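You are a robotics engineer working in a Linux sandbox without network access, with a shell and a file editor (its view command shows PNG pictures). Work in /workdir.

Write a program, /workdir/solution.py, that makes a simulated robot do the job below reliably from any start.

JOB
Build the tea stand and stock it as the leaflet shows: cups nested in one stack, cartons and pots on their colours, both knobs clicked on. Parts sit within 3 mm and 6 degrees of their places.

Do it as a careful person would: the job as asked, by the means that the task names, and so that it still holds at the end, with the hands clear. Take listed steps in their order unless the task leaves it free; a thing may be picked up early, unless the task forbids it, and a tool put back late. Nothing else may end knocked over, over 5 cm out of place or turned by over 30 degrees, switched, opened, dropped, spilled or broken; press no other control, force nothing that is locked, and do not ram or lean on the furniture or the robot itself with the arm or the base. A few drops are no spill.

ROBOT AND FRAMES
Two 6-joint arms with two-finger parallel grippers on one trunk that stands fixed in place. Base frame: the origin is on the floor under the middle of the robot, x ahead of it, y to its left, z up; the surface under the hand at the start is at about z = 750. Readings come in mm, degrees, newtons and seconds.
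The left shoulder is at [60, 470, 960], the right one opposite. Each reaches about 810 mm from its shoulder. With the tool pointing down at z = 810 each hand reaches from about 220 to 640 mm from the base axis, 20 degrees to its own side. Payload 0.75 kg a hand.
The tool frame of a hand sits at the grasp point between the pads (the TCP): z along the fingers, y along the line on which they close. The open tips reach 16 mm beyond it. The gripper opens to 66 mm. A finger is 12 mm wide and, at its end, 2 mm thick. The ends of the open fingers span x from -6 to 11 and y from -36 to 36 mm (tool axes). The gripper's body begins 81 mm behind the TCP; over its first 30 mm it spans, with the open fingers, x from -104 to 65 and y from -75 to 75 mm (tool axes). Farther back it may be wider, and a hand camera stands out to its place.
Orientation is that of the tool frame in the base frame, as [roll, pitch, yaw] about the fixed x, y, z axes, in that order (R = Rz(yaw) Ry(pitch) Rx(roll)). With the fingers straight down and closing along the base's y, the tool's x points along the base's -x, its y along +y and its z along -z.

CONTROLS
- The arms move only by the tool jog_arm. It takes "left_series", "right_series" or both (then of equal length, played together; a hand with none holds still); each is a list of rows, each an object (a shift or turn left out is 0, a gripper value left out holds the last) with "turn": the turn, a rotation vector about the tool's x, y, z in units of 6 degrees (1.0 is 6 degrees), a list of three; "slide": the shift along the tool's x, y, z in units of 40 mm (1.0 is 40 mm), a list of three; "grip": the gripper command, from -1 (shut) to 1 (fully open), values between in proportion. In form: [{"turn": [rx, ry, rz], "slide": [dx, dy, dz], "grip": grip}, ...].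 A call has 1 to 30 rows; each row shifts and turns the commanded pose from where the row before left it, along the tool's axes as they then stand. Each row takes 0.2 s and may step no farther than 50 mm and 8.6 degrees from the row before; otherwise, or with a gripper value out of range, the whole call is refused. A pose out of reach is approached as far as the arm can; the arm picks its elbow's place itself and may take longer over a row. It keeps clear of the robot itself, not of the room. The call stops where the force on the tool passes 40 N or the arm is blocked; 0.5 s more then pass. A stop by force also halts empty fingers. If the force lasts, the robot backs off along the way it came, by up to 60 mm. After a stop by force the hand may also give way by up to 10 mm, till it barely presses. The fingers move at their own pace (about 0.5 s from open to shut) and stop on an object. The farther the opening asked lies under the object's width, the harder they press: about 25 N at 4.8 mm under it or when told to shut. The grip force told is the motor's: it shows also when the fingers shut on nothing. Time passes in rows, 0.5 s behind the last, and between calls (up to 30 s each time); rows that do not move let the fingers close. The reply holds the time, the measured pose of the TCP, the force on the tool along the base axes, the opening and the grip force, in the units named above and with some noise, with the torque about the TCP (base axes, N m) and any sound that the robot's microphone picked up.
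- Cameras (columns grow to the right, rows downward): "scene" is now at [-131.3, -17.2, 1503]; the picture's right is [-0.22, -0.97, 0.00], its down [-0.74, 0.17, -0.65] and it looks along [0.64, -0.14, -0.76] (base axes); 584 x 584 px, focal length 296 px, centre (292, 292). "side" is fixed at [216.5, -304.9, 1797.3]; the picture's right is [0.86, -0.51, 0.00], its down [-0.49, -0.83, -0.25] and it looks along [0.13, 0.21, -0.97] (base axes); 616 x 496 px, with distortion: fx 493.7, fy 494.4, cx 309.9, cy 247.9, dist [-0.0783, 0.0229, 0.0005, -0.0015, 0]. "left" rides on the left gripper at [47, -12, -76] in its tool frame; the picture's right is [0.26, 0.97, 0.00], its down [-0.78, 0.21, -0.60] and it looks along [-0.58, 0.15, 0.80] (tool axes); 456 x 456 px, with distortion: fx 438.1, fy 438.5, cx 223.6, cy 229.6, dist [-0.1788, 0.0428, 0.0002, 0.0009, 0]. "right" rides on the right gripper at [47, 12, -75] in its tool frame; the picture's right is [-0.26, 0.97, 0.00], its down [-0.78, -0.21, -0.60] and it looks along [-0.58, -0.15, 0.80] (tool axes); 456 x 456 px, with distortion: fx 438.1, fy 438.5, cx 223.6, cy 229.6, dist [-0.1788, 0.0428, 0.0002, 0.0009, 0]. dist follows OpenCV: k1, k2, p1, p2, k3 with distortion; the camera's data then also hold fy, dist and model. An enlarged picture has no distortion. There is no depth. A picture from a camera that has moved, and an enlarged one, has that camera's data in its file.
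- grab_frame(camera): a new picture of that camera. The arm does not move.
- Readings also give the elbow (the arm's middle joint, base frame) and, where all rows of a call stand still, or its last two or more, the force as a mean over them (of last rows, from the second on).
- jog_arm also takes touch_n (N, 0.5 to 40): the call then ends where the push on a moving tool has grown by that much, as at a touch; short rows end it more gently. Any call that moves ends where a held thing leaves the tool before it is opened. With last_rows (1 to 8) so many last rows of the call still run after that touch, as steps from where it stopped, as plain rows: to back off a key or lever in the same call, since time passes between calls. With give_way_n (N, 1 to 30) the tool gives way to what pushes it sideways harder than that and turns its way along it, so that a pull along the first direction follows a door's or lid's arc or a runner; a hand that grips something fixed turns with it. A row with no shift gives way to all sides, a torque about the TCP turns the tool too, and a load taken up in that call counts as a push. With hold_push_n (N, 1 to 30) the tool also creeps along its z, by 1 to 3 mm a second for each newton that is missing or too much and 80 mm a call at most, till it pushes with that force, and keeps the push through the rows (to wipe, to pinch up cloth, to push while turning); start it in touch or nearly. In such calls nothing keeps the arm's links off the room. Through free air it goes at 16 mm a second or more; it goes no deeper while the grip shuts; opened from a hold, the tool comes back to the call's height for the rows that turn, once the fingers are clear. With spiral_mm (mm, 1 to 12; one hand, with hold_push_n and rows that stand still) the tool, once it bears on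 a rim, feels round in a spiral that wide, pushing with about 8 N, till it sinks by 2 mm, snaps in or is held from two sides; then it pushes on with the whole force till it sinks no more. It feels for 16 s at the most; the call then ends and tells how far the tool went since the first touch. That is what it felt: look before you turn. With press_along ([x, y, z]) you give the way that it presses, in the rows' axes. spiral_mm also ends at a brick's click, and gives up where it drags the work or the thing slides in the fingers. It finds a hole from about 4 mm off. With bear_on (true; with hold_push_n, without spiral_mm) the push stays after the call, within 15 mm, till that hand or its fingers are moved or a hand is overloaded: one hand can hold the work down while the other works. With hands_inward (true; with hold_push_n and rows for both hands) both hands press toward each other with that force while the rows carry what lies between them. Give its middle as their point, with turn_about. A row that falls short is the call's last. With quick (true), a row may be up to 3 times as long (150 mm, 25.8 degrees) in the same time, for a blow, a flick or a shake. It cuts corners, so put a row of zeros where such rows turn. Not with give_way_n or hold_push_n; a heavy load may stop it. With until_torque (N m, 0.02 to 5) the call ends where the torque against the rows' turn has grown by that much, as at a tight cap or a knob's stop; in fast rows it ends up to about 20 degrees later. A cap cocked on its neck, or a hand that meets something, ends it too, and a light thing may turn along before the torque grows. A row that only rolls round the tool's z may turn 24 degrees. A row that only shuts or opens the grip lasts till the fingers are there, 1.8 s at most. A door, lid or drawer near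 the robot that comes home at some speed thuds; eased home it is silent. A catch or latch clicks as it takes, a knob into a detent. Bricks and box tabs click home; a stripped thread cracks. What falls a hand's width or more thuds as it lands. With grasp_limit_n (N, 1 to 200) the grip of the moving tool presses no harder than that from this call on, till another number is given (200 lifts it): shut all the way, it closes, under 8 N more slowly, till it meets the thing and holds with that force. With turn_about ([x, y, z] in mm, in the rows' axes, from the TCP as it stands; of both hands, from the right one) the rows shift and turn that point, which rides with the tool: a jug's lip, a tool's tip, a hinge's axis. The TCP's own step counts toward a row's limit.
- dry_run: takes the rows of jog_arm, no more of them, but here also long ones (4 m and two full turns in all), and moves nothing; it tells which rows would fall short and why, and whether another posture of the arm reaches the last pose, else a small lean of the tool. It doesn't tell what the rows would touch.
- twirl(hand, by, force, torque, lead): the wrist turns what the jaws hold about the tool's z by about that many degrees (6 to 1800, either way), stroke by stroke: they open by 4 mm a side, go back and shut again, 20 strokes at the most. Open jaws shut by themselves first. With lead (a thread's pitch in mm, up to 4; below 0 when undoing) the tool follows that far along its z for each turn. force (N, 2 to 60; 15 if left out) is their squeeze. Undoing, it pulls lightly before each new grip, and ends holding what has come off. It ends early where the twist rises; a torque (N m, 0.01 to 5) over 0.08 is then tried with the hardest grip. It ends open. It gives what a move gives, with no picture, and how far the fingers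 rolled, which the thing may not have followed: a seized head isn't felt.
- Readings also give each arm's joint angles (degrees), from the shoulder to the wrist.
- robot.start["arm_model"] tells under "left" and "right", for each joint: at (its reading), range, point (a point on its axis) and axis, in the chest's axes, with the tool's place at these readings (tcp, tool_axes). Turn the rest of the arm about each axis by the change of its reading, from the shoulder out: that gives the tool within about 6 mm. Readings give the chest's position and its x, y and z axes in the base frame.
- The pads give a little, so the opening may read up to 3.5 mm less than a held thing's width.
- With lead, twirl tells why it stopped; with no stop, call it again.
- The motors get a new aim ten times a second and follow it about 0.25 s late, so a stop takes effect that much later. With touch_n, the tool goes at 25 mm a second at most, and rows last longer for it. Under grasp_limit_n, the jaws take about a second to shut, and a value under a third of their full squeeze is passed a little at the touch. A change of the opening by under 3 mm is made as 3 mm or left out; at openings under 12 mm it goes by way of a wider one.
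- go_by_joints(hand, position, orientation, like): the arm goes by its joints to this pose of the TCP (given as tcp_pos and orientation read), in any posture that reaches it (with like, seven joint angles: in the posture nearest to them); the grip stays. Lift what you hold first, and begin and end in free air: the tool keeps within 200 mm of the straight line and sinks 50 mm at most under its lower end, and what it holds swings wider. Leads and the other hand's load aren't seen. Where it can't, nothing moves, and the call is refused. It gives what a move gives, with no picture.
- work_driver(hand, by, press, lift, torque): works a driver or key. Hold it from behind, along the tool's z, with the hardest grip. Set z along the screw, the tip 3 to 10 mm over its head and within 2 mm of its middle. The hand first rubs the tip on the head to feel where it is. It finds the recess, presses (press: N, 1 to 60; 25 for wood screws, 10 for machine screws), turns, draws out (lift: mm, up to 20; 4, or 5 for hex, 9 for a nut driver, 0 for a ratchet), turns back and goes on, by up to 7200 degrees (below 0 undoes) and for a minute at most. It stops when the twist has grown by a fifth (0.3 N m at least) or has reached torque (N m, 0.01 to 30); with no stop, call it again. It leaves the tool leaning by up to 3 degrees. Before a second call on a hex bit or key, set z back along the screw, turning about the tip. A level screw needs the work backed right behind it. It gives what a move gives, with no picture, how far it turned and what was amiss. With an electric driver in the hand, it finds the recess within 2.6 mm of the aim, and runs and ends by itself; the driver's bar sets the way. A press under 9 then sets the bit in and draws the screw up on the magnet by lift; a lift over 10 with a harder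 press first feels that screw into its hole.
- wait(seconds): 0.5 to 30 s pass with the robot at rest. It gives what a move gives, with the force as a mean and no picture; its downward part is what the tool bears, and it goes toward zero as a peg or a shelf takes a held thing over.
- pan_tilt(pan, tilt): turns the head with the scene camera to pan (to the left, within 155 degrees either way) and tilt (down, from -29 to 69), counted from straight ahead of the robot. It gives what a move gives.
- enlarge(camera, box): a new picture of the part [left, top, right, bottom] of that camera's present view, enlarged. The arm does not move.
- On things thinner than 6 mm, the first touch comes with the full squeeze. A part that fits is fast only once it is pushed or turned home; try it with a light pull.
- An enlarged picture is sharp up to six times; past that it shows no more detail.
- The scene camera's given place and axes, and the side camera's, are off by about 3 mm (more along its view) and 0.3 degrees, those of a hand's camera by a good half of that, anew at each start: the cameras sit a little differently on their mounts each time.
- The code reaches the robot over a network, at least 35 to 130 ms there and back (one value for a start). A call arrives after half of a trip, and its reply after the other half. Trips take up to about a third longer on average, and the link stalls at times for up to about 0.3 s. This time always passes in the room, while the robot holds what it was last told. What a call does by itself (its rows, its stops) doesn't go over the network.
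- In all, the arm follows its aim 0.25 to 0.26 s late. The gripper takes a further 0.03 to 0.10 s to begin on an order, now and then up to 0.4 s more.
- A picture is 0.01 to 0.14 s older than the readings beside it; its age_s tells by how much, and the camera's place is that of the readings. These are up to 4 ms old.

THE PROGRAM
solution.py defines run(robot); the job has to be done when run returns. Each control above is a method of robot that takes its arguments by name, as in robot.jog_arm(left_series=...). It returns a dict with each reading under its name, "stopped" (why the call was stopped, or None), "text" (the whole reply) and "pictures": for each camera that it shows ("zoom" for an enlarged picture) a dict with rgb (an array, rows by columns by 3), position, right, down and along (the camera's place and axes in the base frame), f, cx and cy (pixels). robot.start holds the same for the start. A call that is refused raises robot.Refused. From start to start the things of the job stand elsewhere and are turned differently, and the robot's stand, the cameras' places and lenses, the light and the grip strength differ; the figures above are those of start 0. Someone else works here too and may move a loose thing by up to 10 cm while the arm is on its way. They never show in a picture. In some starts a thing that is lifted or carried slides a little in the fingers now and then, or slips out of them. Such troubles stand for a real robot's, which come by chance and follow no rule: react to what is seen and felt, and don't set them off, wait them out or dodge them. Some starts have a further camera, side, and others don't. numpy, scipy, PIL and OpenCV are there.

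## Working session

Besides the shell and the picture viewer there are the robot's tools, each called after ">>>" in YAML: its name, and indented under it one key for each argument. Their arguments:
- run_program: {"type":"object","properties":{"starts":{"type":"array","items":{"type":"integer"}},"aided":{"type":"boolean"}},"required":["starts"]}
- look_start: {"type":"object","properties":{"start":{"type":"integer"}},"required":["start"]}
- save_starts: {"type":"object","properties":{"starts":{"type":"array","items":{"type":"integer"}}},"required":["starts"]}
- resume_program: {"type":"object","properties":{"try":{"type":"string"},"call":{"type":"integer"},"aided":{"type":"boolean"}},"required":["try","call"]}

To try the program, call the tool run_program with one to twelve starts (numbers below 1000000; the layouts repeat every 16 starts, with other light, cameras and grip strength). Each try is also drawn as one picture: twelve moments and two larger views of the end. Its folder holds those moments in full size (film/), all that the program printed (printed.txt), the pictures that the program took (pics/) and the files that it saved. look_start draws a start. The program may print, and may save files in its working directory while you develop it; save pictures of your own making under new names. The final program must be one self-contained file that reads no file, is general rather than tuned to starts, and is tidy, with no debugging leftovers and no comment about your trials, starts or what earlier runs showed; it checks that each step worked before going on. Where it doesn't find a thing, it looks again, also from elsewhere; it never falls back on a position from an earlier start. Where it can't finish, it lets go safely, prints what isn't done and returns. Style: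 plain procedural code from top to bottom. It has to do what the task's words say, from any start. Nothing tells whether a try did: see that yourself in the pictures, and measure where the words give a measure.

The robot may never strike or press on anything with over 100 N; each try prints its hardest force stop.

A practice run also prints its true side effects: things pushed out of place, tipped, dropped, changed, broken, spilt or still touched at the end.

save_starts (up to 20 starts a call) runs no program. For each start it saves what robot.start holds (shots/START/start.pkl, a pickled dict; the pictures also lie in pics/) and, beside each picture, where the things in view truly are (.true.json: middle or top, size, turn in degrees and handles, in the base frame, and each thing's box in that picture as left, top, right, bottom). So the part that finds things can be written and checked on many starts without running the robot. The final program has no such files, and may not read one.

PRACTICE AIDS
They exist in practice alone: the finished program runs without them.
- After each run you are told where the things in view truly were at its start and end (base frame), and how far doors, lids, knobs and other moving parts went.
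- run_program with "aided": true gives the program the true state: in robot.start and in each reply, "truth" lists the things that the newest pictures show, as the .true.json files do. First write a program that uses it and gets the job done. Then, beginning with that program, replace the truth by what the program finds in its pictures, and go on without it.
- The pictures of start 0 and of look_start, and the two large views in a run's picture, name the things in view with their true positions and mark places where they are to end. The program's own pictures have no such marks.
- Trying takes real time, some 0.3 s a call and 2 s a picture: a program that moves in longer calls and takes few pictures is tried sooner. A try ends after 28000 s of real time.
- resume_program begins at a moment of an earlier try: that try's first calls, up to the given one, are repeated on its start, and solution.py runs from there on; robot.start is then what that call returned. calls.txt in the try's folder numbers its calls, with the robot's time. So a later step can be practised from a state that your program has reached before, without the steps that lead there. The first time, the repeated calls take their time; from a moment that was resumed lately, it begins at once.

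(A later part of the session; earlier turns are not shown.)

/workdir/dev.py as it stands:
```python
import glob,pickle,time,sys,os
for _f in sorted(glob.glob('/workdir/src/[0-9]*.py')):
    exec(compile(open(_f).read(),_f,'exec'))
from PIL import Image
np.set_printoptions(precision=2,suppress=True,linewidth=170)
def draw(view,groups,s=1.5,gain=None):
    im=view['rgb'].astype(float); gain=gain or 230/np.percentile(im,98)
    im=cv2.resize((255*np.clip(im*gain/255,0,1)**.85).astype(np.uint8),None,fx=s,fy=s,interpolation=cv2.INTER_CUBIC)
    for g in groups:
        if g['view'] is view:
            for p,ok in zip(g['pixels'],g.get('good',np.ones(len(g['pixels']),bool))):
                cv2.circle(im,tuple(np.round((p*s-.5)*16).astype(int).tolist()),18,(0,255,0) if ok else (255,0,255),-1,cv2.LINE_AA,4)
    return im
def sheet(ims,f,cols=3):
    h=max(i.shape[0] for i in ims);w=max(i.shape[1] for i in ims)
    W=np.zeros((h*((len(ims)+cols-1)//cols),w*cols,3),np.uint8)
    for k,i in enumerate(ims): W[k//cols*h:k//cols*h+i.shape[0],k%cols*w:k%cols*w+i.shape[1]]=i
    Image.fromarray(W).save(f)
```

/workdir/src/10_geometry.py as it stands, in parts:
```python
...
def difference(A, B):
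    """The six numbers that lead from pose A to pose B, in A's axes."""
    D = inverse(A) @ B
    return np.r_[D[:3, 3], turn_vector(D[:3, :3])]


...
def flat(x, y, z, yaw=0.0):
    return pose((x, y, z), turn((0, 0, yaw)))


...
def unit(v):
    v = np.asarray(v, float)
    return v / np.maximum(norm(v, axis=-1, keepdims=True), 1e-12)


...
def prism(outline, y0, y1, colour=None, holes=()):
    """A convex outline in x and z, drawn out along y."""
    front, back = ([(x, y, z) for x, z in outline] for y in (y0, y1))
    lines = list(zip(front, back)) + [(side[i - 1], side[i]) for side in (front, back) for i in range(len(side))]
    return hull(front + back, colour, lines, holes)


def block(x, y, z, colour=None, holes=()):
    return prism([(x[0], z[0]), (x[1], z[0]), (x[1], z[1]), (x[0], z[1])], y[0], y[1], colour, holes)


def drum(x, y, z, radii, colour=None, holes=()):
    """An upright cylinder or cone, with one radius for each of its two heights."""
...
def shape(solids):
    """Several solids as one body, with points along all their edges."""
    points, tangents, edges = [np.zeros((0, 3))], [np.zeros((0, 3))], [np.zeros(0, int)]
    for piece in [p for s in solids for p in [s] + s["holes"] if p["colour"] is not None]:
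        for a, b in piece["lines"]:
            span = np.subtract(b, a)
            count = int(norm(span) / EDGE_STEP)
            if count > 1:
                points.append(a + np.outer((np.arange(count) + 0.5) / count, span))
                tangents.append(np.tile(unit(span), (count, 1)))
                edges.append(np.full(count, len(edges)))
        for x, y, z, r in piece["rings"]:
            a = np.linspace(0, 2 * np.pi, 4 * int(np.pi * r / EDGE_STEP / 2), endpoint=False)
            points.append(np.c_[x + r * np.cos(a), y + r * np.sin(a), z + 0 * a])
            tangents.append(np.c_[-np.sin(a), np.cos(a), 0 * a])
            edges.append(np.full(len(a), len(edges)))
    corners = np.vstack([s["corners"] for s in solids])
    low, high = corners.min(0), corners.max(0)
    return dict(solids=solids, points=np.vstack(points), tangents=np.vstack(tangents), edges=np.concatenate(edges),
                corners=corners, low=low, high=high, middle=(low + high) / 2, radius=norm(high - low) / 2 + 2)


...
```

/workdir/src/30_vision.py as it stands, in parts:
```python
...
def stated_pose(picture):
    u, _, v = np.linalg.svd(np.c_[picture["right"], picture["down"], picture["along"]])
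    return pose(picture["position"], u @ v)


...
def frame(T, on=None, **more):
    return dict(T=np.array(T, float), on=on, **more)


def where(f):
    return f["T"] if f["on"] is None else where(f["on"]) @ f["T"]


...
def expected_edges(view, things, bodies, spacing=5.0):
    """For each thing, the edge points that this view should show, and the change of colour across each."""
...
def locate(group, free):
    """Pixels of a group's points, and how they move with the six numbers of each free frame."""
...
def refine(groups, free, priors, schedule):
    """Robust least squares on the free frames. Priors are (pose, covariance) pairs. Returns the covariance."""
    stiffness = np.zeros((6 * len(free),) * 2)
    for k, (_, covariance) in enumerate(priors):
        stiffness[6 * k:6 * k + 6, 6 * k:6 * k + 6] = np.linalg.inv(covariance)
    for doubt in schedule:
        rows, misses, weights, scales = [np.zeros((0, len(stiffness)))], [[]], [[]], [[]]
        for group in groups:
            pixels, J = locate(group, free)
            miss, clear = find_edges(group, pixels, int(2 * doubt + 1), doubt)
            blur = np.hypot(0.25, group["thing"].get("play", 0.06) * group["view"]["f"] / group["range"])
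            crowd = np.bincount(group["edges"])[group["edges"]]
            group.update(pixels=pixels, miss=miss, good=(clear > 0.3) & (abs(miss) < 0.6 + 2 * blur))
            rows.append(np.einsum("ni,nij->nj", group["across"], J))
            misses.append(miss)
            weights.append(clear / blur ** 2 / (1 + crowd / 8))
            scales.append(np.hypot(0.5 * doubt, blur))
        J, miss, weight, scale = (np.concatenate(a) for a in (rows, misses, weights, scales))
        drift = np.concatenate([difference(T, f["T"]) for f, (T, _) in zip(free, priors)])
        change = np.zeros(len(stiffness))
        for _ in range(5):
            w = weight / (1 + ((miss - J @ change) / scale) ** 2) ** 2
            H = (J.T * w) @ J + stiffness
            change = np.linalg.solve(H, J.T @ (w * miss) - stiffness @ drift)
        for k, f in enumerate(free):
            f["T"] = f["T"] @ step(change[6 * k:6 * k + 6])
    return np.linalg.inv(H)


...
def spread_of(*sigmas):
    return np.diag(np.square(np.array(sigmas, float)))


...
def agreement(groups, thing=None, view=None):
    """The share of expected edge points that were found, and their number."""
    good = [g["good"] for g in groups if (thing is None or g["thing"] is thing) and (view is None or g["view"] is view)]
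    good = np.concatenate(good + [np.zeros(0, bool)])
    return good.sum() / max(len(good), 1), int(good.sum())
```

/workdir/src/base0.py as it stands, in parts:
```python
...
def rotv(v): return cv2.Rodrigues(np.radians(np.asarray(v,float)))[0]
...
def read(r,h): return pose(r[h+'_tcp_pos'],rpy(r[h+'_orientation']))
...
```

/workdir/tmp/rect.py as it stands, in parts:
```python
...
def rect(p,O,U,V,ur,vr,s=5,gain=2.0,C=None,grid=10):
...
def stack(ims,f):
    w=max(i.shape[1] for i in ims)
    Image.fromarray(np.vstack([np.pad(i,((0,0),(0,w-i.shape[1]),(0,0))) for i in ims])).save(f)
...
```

View /workdir/tmp/a.png

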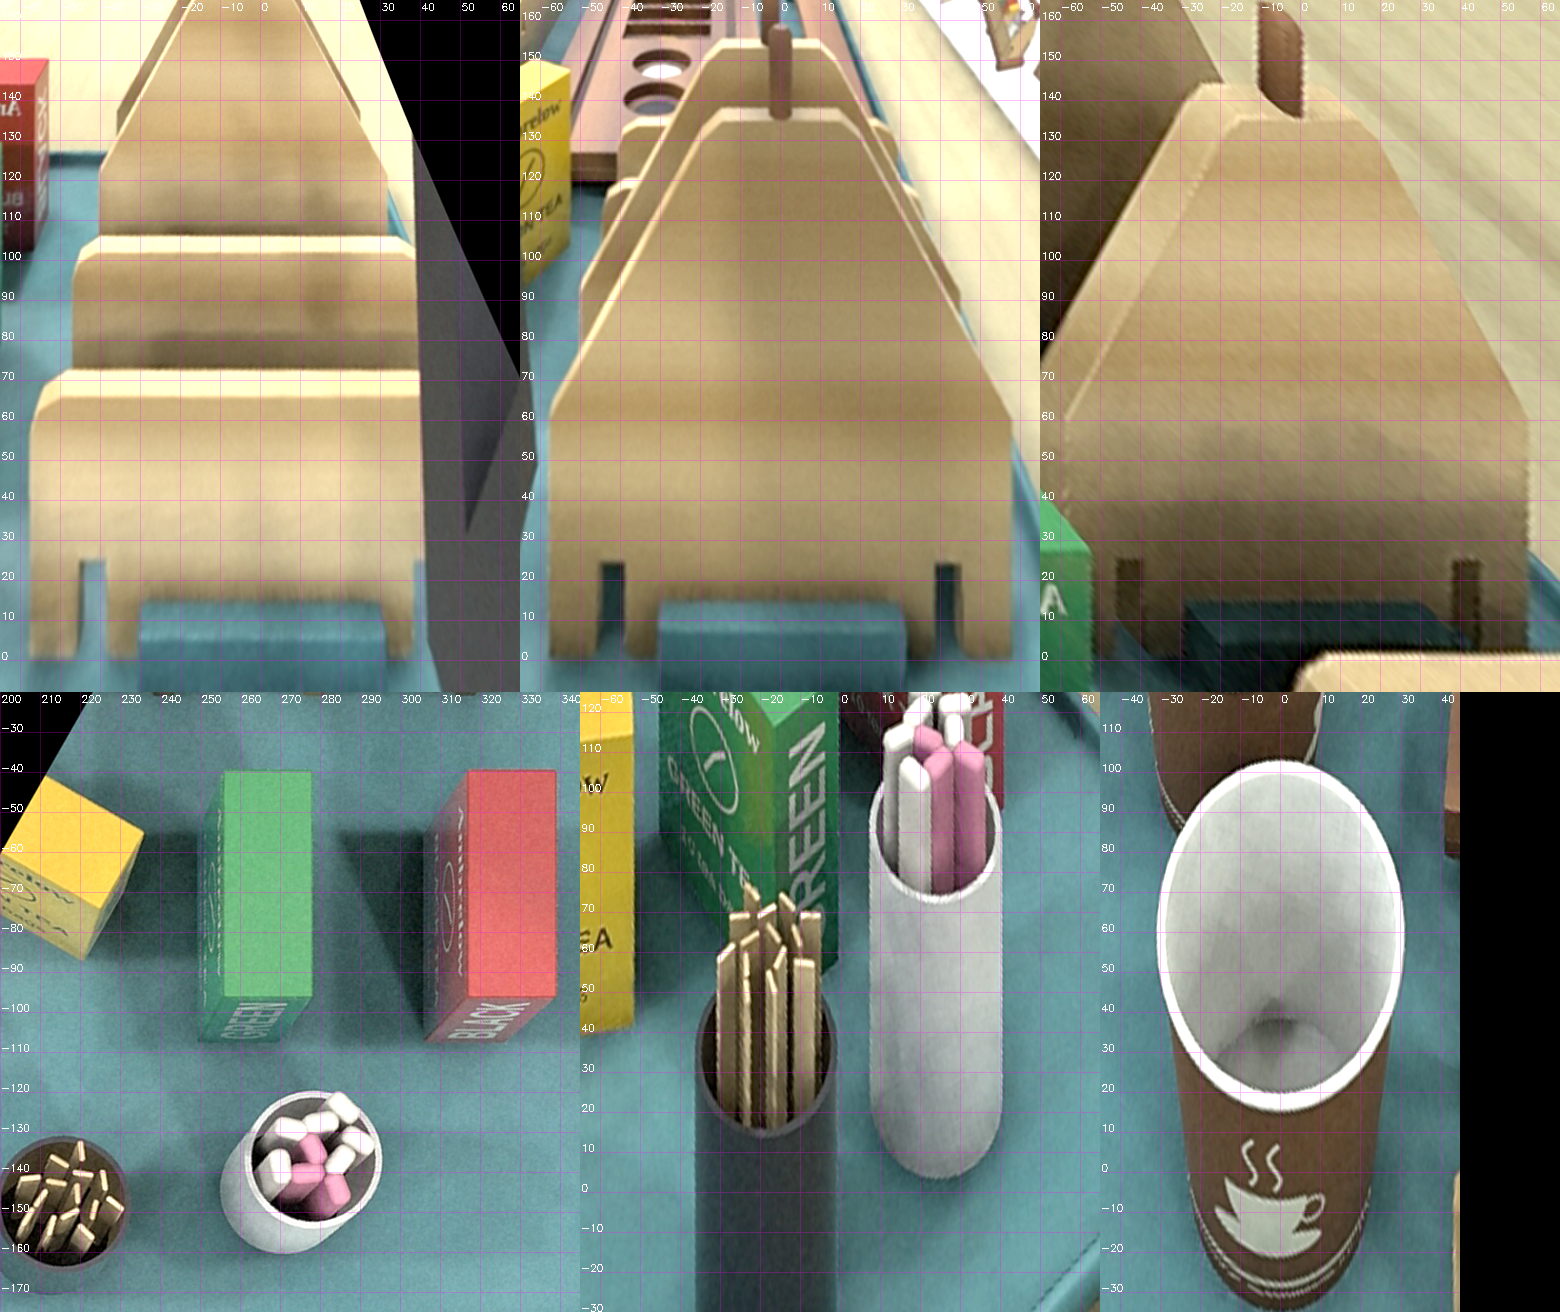

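```bash
cd /workdir; cat > tmp/t2.py <<'EOF'
exec(open('/workdir/tmp/rect.py').read().split("if __name__")[0])
L=pickle.load(open('/workdir/runs/004_start0/log.pkl','rb')); P=[l[2] for l in L if l[0]=='pic']
C=pickle.load(open('/workdir/tmp/C.pkl','rb'))
R=rotv([0,0,-91]); U,V,W=R.T; B=np.array([467,-141,755.])
Q=pickle.load(open('/workdir/shots/0/start.pkl','rb'))['pictures']
def comb(idx,*a,**k):
    ims=[rect(P[i],*a,C=C[P[i]['cam']],**k) for i in idx]; out=ims[0]
    for im in ims[1:]: out=np.where((out[...,1].astype(int)<20)[...,None],im,out)
    return out
a=comb([1,3,5,7,9,11,13,15,17],B,U,V,(-400,400),(-230,260),s=2,grid=20)
stack([a],'/workdir/tmp/a.png')
# leaflet corners from scene + side
import json
def ray(f,c,uv):
    p=json.load(open(f)); d=np.array([(uv[0]-p['cx'])/p['f'],(uv[1]-p['cy'])/p.get('fy',p['f']),1]); return C[c][:3,3],unit(C[c][:3,:3]@d)
def tri(rs):
    A=sum(np.eye(3)-np.outer(d,d) for o,d in rs); b=sum((np.eye(3)-np.outer(d,d))@o for o,d in rs); return np.linalg.solve(A,b)
p='/workdir/runs/002_start0/pics/'
print('top left',(tri([ray(p+'004_zoom.json','scene',(44/1.3,249/1.3)),ray('/workdir/start0/pics/000_side.json','side',(478,17))])-B)@R)
o,d=ray(p+'010_zoom.json','scene',(441/1.3,(812-759)/1.3)); print('bottom left',(o+d*(751-o[2])/d[2]-B)@R)
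o,d=ray(p+'009_zoom.json','scene',((901-800)/1.3,186/1.3)); print('bottom right',(o+d*(751-o[2])/d[2]-B)@R)
EOF
python3 tmp/t2.py
```

```text
top left [-236.15854502  340.03204351  260.33324099]
bottom left [-235.49484193  197.59914928   -4.        ]
bottom right [185.07608513 208.78400098  -4.        ]
```

View /workdir/tmp/a.png

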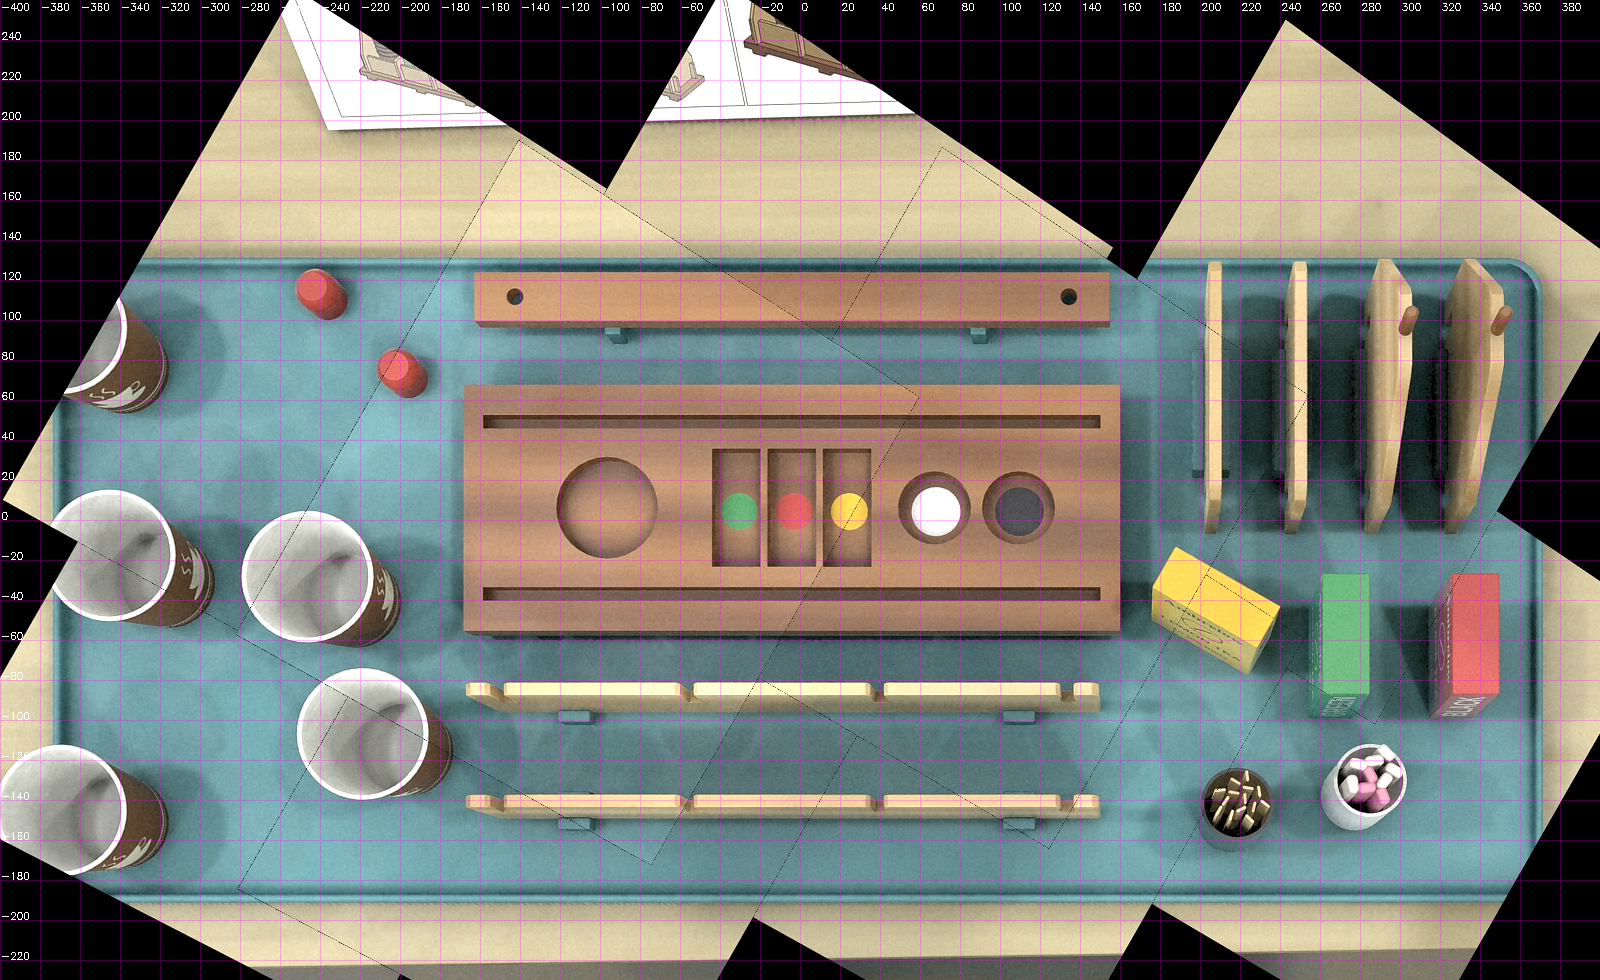

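```bash
cd /workdir; cat > src/20_parts.py <<'EOF'
# ---------------------------------------------------------------- the kit (origin at the foot, x along the long side)

WALNUT, BIRCH, TEAL, OAK = (118, 76, 52), (165, 135, 90), (42, 88, 94), (130, 118, 82)
GROOVE, RECESS, CUP_BROWN = (52, 30, 18), (84, 54, 38), (100, 60, 38)
PAINT = {"green": (48, 125, 66), "red": (150, 44, 42), "yellow": (185, 145, 28),
         "white": (180, 180, 180), "black": (36, 36, 42)}
TRAY_Z, TABLE_Z = 755.0, 750.0
DECK, GROOVE_DEPTH, RECESS_DEPTH = 26.0, 8.0, 8.0
WALL_Y, DIVIDER_X, PANEL_X, CUP_X = 42.0, 45.0, 135.0, -90.0
POCKET_X = {"green": -27.0, "red": 0.0, "yellow": 27.0, "white": 70.0, "black": 111.0}


def base_shape():
    floor = DECK - RECESS_DEPTH
    holes = [block((-150.5, 150.5), (y - 3.25, y + 3.25), (DECK - GROOVE_DEPTH, DECK), GROOVE) for y in (-WALL_Y, WALL_Y)]
    holes.append(drum(CUP_X, 0, (floor, DECK), (24.75, 24.75), RECESS))
    marks = []
    for colour, x in POCKET_X.items():
        if colour in ("white", "black"):
            holes.append(drum(x, 0, (floor, DECK), (17.75, 17.75), RECESS))
        else:
            holes.append(block((x - 11.75, x + 11.75), (-28.75, 28.75), (floor, DECK), RECESS))
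        radius = 12 if colour in ("white", "black") else 9
        marks.append(drum(x, 0, (floor, floor + 0.1), (radius, radius), PAINT[colour]))
    return shape([block((-160, 160), (-60, 60), (12, DECK), WALNUT, holes), block((-158, 158), (-56, 56), (0, 12))] + marks)


def wall_shape():
    ends = [-150] + [x + side * 3.3 for x in (-PANEL_X, -DIVIDER_X, DIVIDER_X, PANEL_X) for side in (-1, 1)] + [150]
    teeth = [prism([(a, 36), (b, 36), (b, 54), (b - 2, 56), (a + 2, 56), (a, 54)], -3, 3, BIRCH)
             for a, b in zip(ends[::2], ends[1::2])]
    return shape([block((-150, 150), (-3, 3), (0, 36), BIRCH)] + teeth)


def cross_plate(half_outline, more=()):
    """A plate with two slots from below, which straddle the long walls."""
    outline = half_outline + [(-x, z) for x, z in half_outline[::-1]]
    ends = [-58, -WALL_Y - 3.3, -WALL_Y + 3.3, WALL_Y - 3.3, WALL_Y + 3.3, 58]
    legs = [prism([(a + 1.5, 0), (b - 1.5, 0), (b, 1.5), (b, 24.5), (a, 24.5), (a, 1.5)], -3, 3, BIRCH)
            for a, b in zip(ends[::2], ends[1::2])]
    return shape([prism([(-58, 24.5), (58, 24.5)] + outline, -3, 3, BIRCH)] + legs + list(more))


def tray_shape():
    """The tray with its holders and the table under it, seen from where the base lies when it is delivered."""
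    solids = [block((-368, 368), (-185, 125), (-5, 0), TEAL), block((-650, 650), (-215, 520), (-30, -5), OAK)]
    solids += [block((x - 8, x + 8), (y - 8.5, y + 8.5), (0, 10)) for x in (-110, 110) for y in (-93, -146)]
    solids += [block((x - 9.5, x + 9.5), (21, 81), (0, 12)) for x in (205, 245, 285, 325)]
    solids += [block((x - 4, x + 4), (88, 118), (0, 16)) for x in (-90, 90)]
    solids += [block((x - 4, x + 4), (-190, 130), (-5, 5)) for x in (-368, 368)]
    solids += [block((-372, 372), (y - 4, y + 4), (-5, 5)) for y in (-186, 126)]
    for solid in solids:
        solid["lines"] = []
    return shape(solids)


SHAPES = {
    "base": base_shape(),
    "wall": wall_shape(),
    "tray": tray_shape(),
    "divider": cross_plate([(58, 60), (56, 64), (52, 66)]),
    "panel": cross_plate([(58, 60), (20, 131), (14, 135)], [drum(0, 0, (135, 157), (3, 3), WALNUT)]),
    "rail": shape([block((-155, 155), (-12, 12), (0, 10), WALNUT,
                         [drum(x, 0, (0, 10), (4, 4), GROOVE) for x in (-PANEL_X, PANEL_X)])]),
    "cup": shape([drum(0, 0, (0, 59.5), (22.5, 29), CUP_BROWN, [drum(0, 0, (4, 59.5), (22.2, 28.2), (130, 130, 130))]),
                  drum(0, 0, (59.5, 61.5), (30.5, 30.5), (200, 200, 200), [drum(0, 0, (59.5, 61.5), (28.2, 28.2), (200, 200, 200))])]),
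    "knob": shape([drum(0, 0, (0, 17), (10, 10), PAINT["red"]), drum(0, 0, (17, 21), (10, 7), PAINT["red"])]),
}
for name in ("green", "red", "yellow"):
    SHAPES[name] = shape([block((-28, 28), (-11, 11), (0, 78), PAINT[name])])
for name in ("white", "black"):
    SHAPES[name] = shape([drum(0, 0, (0, 70), (17, 17), PAINT[name], [drum(0, 0, (3, 70), (15.3, 15.3))]),
                          drum(0, 0, (70, 100), (13.5, 16))])


EOF
cat >> dev.py <<'EOF'
def edge_report(G,shp,minn=6,thr=0.12):
    "per-edge triangulated offsets in the shape's frame"
    acc={}
    for g in G:
        if g['thing']['shape'] is not shp: continue
        _,J=locate(g,[g['thing']]); Jn=np.einsum('ni,nij->nj',g['across'],J)[:,:3]
        for j,p,e,m,ok in zip(Jn,g['points'],g['edges'],g['miss'],g['good']):
            acc.setdefault(e if e<500 else (500,int(p[2]//12)),[]).append((j,p,m,ok))
    for e,l in sorted(acc.items(),key=lambda a:str(a[0])):
        if len(l)<minn: continue
        J=np.array([a[0] for a in l]);p=np.array([a[1] for a in l]);m=np.array([a[2] for a in l]);ok=np.mean([a[3] for a in l])
        if isinstance(e,tuple):
            r=unit(p*[1,1,0]); print('  sil z',e[1]*12+6,len(l),'dr',np.median(m/(J*r).sum(1)).round(2)); continue
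        allp=shp['points'][shp['edges']==e]; t=shp['tangents'][shp['edges']==e]; c=allp.mean(0)
        ring=abs(t.mean(0)).max()<.5
        A=np.c_[(J*unit((p-c)*[1,1,0])).sum(1),J[:,2],J[:,0],J[:,1]] if ring else J
        x=np.zeros(A.shape[1])
        for _ in range(8):
            w=1/(1+((m-A@x)/.6)**2)**2; H=(A.T*w)@A+np.eye(len(x))*(np.array([1,1,8,8]) if ring else 1.5); x=np.linalg.solve(H,A.T@(w*m))
        if abs(x).max()>thr: print('  ring' if ring else '  line',c.round(1),norm(allp[0]-c).round(1) if ring else t[0].round(1),len(l),round(ok,2),x)
EOF
cat > tmp/t1.py <<'EOF'
exec(open('/workdir/dev.py').read())
L=pickle.load(open('/workdir/runs/004_start0/log.pkl','rb')); P=[l[2] for l in L if l[0]=='pic']
C=pickle.load(open('/workdir/tmp/C.pkl','rb'))
B=flat(467,-141,755,-91)
def th(k,T): return frame(T,shape=SHAPES[k],kind=k)
base=th('base',B); tray=th('tray',B)
T=[th('wall',B@flat(0,y,0)) for y in (-93,-145.7)]+[th('rail',B@flat(0,103,16))]+[th(k,B@flat(x,51,0,90)) for k,x in (('divider',205),('divider',245),('panel',285),('panel',325))]
T+=[th('cup',flat(x,y,755)) for x,y in ((321,199),(441,175),(548,196),(355,57),(429,82))]+[th('green',flat(392,-405,755,-1)),th('red',flat(391,-465,755,-1)),th('yellow',flat(410,-345,755,59))]
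T+=[th('knob',B@flat(-236,110,0)),th('knob',B@flat(-196,71,0)),th('black',B@flat(216,-150,0)),th('white',B@flat(275,-138,0))]
cams={c:frame(C[c]) for c in ('scene','side')}
views=[dict(p,frame=cams[p['cam']]) for p in P[:18]]
things=[base]+T; bodies=things+[tray]
hv=[dict(p,frame=frame(C.get(i,stated_pose(p)))) for i,p in list(enumerate(P))[18:31]]
for t in T:
    G,_=fit(views,[t],bodies,[(t,spread_of(2,2,.01,.01,.01,.5))])
for v in hv:
    G,_=fit([v],things,bodies,[(v['frame'],spread_of(6,6,6,3,3,3))]); G,_=fit([v],things,bodies,[(v['frame'],spread_of(2,2,2,1,1,1))]); print(np.round(agreement(G),2),difference(stated_pose(v),v['frame']['T']))
views+=hv
free=[f for f in list(cams.values())+[v['frame'] for v in hv]]
pri=[(f['T'].copy(),spread_of(3,3,3,1,1,1)) for f in free]+[(t['T'].copy(),spread_of(1,1,.01,1 if t['kind'] in('wall','divider','panel') else .01,.01,.5)) for t in T]
for it in range(2):
    G=[g for v in views for g in expected_edges(v,things,bodies)]
    refine(G,free+T,pri,(2.5,1.5,1.5))
for t in T: print(t['kind'],np.round(agreement(G,t),2),difference(B,t['T']))
pickle.dump((cams,[v['frame']['T'] for v in hv],[(t['kind'],t['T']) for t in things]),open('/workdir/tmp/sc0.pkl','wb'))
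for k in sys.argv[1:]:
    print(k); edge_report(G,SHAPES[k],thr=.15,minn=10)
sheet([draw(views[i],G,1) for i in (10,12,14,15)]+[draw(views[i],G,1.25) for i in (24,27,28,29,30)],'/workdir/tmp/a.png')
EOF
time python3 tmp/t1.py base cup knob white black
```

```text
[   0.88 1491.  ] [ 3.32  2.56  0.24 -1.59 -2.03  1.99]
[   0.87 1366.  ] [ 3.33  2.34  0.47 -1.71 -1.45  2.13]
[   0.85 1380.  ] [ 2.8   0.4  -1.46 -0.3  -0.27  2.91]
[  0.83 830.  ] [ 5.03  0.87 -4.77  0.31 -0.61  3.33]
[  0.82 847.  ] [ 4.83  0.9  -4.79  0.51 -0.57  3.33]
[  0.81 847.  ] [ 4.25  1.23 -5.09  0.66 -0.5   3.33]
[  0.9 867. ] [-0.06  1.62 -2.41  1.19 -1.32  2.44]
[  0.88 546.  ] [-0.02  1.83 -2.42  1.39 -1.4   2.21]
[  0.81 515.  ] [ 3.6   0.63 -2.48 -0.42 -2.79  1.14]
[  0.78 226.  ] [ 2.52  0.72 -2.35 -0.27 -2.69  1.49]
[  0.72 229.  ] [ 4.02  1.34 -3.07 -0.32 -0.65  3.23]
[  0.63 236.  ] [-0.54  0.69  1.86  0.07 -0.26 -0.05]
[  0.63 208.  ] [-0.14  0.86  2.43  0.45 -0.13 -0.02]
wall [   0.83 2820.  ] [ -0.02 -92.77  -0.02   0.42  -0.     0.01]
wall [   0.86 2096.  ] [  -0.02 -145.68   -0.01    0.55    0.      0.01]
rail [   0.87 2516.  ] [  0.03 103.    15.96   0.     0.01   0.01]
divider [  0.83 640.  ] [205.54  51.06  -0.01  -0.25  -0.25  89.93]
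divider [  0.89 555.  ] [245.48  51.15  -0.    -0.18  -0.18  89.84]
panel [  0.89 554.  ] [285.53  51.13   0.    -0.11  -0.1   89.74]
panel [  0.87 610.  ] [325.44  51.16   0.    -0.07  -0.07  89.83]
cup [  0.63 319.  ] [-338.19 -150.87    0.     -0.     -0.     91.  ]
cup [  0.73 355.  ] [-315.12  -30.77    0.01   -0.01    0.     91.  ]
cup [  0.84 254.  ] [-338.18   76.26   -0.     -0.01    0.     91.  ]
cup [  0.64 658.  ] [-196.04 -114.75    0.01   -0.02    0.     91.  ]
cup [  0.63 589.  ] [-222.13  -40.78    0.01   -0.02    0.     91.  ]
green [  0.76 488.  ] [265.32 -71.22  -0.    -0.01  -0.01  89.49]
red [  0.8 441. ] [325.34 -71.12  -0.01   0.     0.    89.26]
yellow [  0.87 989.  ] [205.2  -54.09  -0.01  -0.02  -0.02 150.22]
knob [  0.51 121.  ] [-236.16  110.37    0.      0.      0.     -0.  ]
knob [  0.66 245.  ] [-195.88   70.35   -0.01    0.     -0.     -0.  ]
black [ 0.57 96.  ] [ 215.83 -148.25    0.      0.     -0.      0.  ]
white [ 0.6 71. ] [ 277.33 -138.      0.      0.     -0.     -0.  ]
base
  line [ -0.  -45.2  26. ] [-1.  0.  0.] 1219 1.0 [ 0.   -0.24  0.45]
  line [160.   0.  26.] [0. 1. 0.] 396 0.95 [ 0.25 -0.    0.01]
  line [ 0.  45.2 18. ] [1. 0. 0.] 603 0.96 [0.   0.04 0.23]
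  line [-0.  45.2 26. ] [-1.  0.  0.] 1246 0.98 [ 0.    0.02 -0.16]
  line [-160.  -60.   19.] [ 0.  0. -1.] 23 1.0 [ 0.03  0.27 -0.  ]
  line [-27.   28.8  26. ] [-1.  0.  0.] 91 1.0 [-0.    0.08 -0.16]
  line [11.8  0.  26. ] [0. 1. 0.] 248 0.97 [ 0.18 -0.   -0.14]
  line [-11.8   0.   26. ] [0. 1. 0.] 250 1.0 [-0.07  0.   -0.17]
  line [  0. -60.  12.] [1. 0. 0.] 404 0.07 [-0.    0.37  0.32]
  line [15.2  0.  18. ] [0. 1. 0.] 51 0.92 [-0.04  0.   -0.17]
  ring [70. -0. 18.] 17.8 176 0.57 [-0.15  0.01 -0.25  0.05]
  ring [70. -0. 26.] 17.8 493 0.97 [-0.01 -0.1  -0.39 -0.05]
  ring [111.  -0.  18.] 17.8 169 0.81 [-0.08  0.09 -0.25  0.03]
  ring [111.  -0.  26.] 17.8 453 0.95 [-0.02 -0.04 -0.33 -0.06]
  ring [-27.  -0.  18.] 9.0 214 1.0 [-0.05  0.26  0.02  0.01]
  ring [-27.   -0.   18.1] 9.0 213 1.0 [-0.05  0.16  0.02  0.01]
  ring [-0. -0. 18.] 9.0 242 1.0 [-0.04  0.27  0.05  0.  ]
  ring [-0.  -0.  18.1] 9.0 234 1.0 [-0.04  0.18  0.06  0.01]
  ring [27. -0. 18.] 9.0 248 1.0 [-0.01  0.28  0.06 -0.01]
  ring [27.  -0.  18.1] 9.0 242 1.0 [-0.01  0.18  0.07 -0.01]
  ring [70.  0. 18.] 12.0 268 1.0 [ 0.02  0.37 -0.38 -0.04]
  ring [70.   0.  18.1] 12.0 274 1.0 [ 0.02  0.27 -0.37 -0.03]
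  ring [111.   0.  18.] 12.0 240 0.94 [-0.09  0.16 -0.32  0.  ]
  ring [111.    0.   18.1] 12.0 238 0.93 [-0.1   0.09 -0.32 -0.  ]
cup
  sil z 66 14 dr 0.33
  ring [-0. -0.  0.] 22.5 385 0.98 [ 0.31  0.6  -0.21  0.02]
  ring [-0. -0.  4.] 22.2 288 0.09 [-0.32  0.68  0.43 -0.25]
  ring [ 0.  -0.  59.5] 28.2 116 0.45 [ 0.85 -0.06 -0.45  0.06]
  ring [-0.  -0.  59.5] 30.5 628 0.98 [ 0.02  0.65 -0.24  0.06]
  ring [-0.  -0.  61.5] 30.5 796 0.91 [ 0.23  0.18 -0.43  0.01]
  ring [ 0.  -0.  59.5] 28.2 120 0.42 [ 0.86 -0.07 -0.44  0.07]
  ring [ 0.  -0.  61.5] 28.2 870 0.32 [ 0.78  0.46 -0.44  0.04]
knob
  sil z 18 10 dr -0.06
  ring [-0. -0.  0.] 10.0 125 0.69 [-0.16  0.07  0.04 -0.11]
  ring [-0. -0. 17.] 10.0 157 0.52 [-0.3  -0.55 -0.05  0.11]
  ring [-0. -0. 17.] 10.0 157 0.57 [-0.22 -0.87 -0.11  0.17]
  ring [-0.  0. 21.] 7.0 156 0.64 [-0.03 -0.92 -0.13  0.4 ]
white
  ring [-0. -0.  0.] 17.0 62 0.27 [ 0.06  1.47  0.01 -0.08]
black
  ring [-0. -0.  0.] 17.0 95 0.71 [-0.06  0.33 -0.12 -0.2 ]
  ring [-0. -0. 70.] 17.0 74 0.39 [-0.04 -0.59 -0.17 -0.25]
real	0m26.006s
user	0m22.734s
sys	0m6.333s
```

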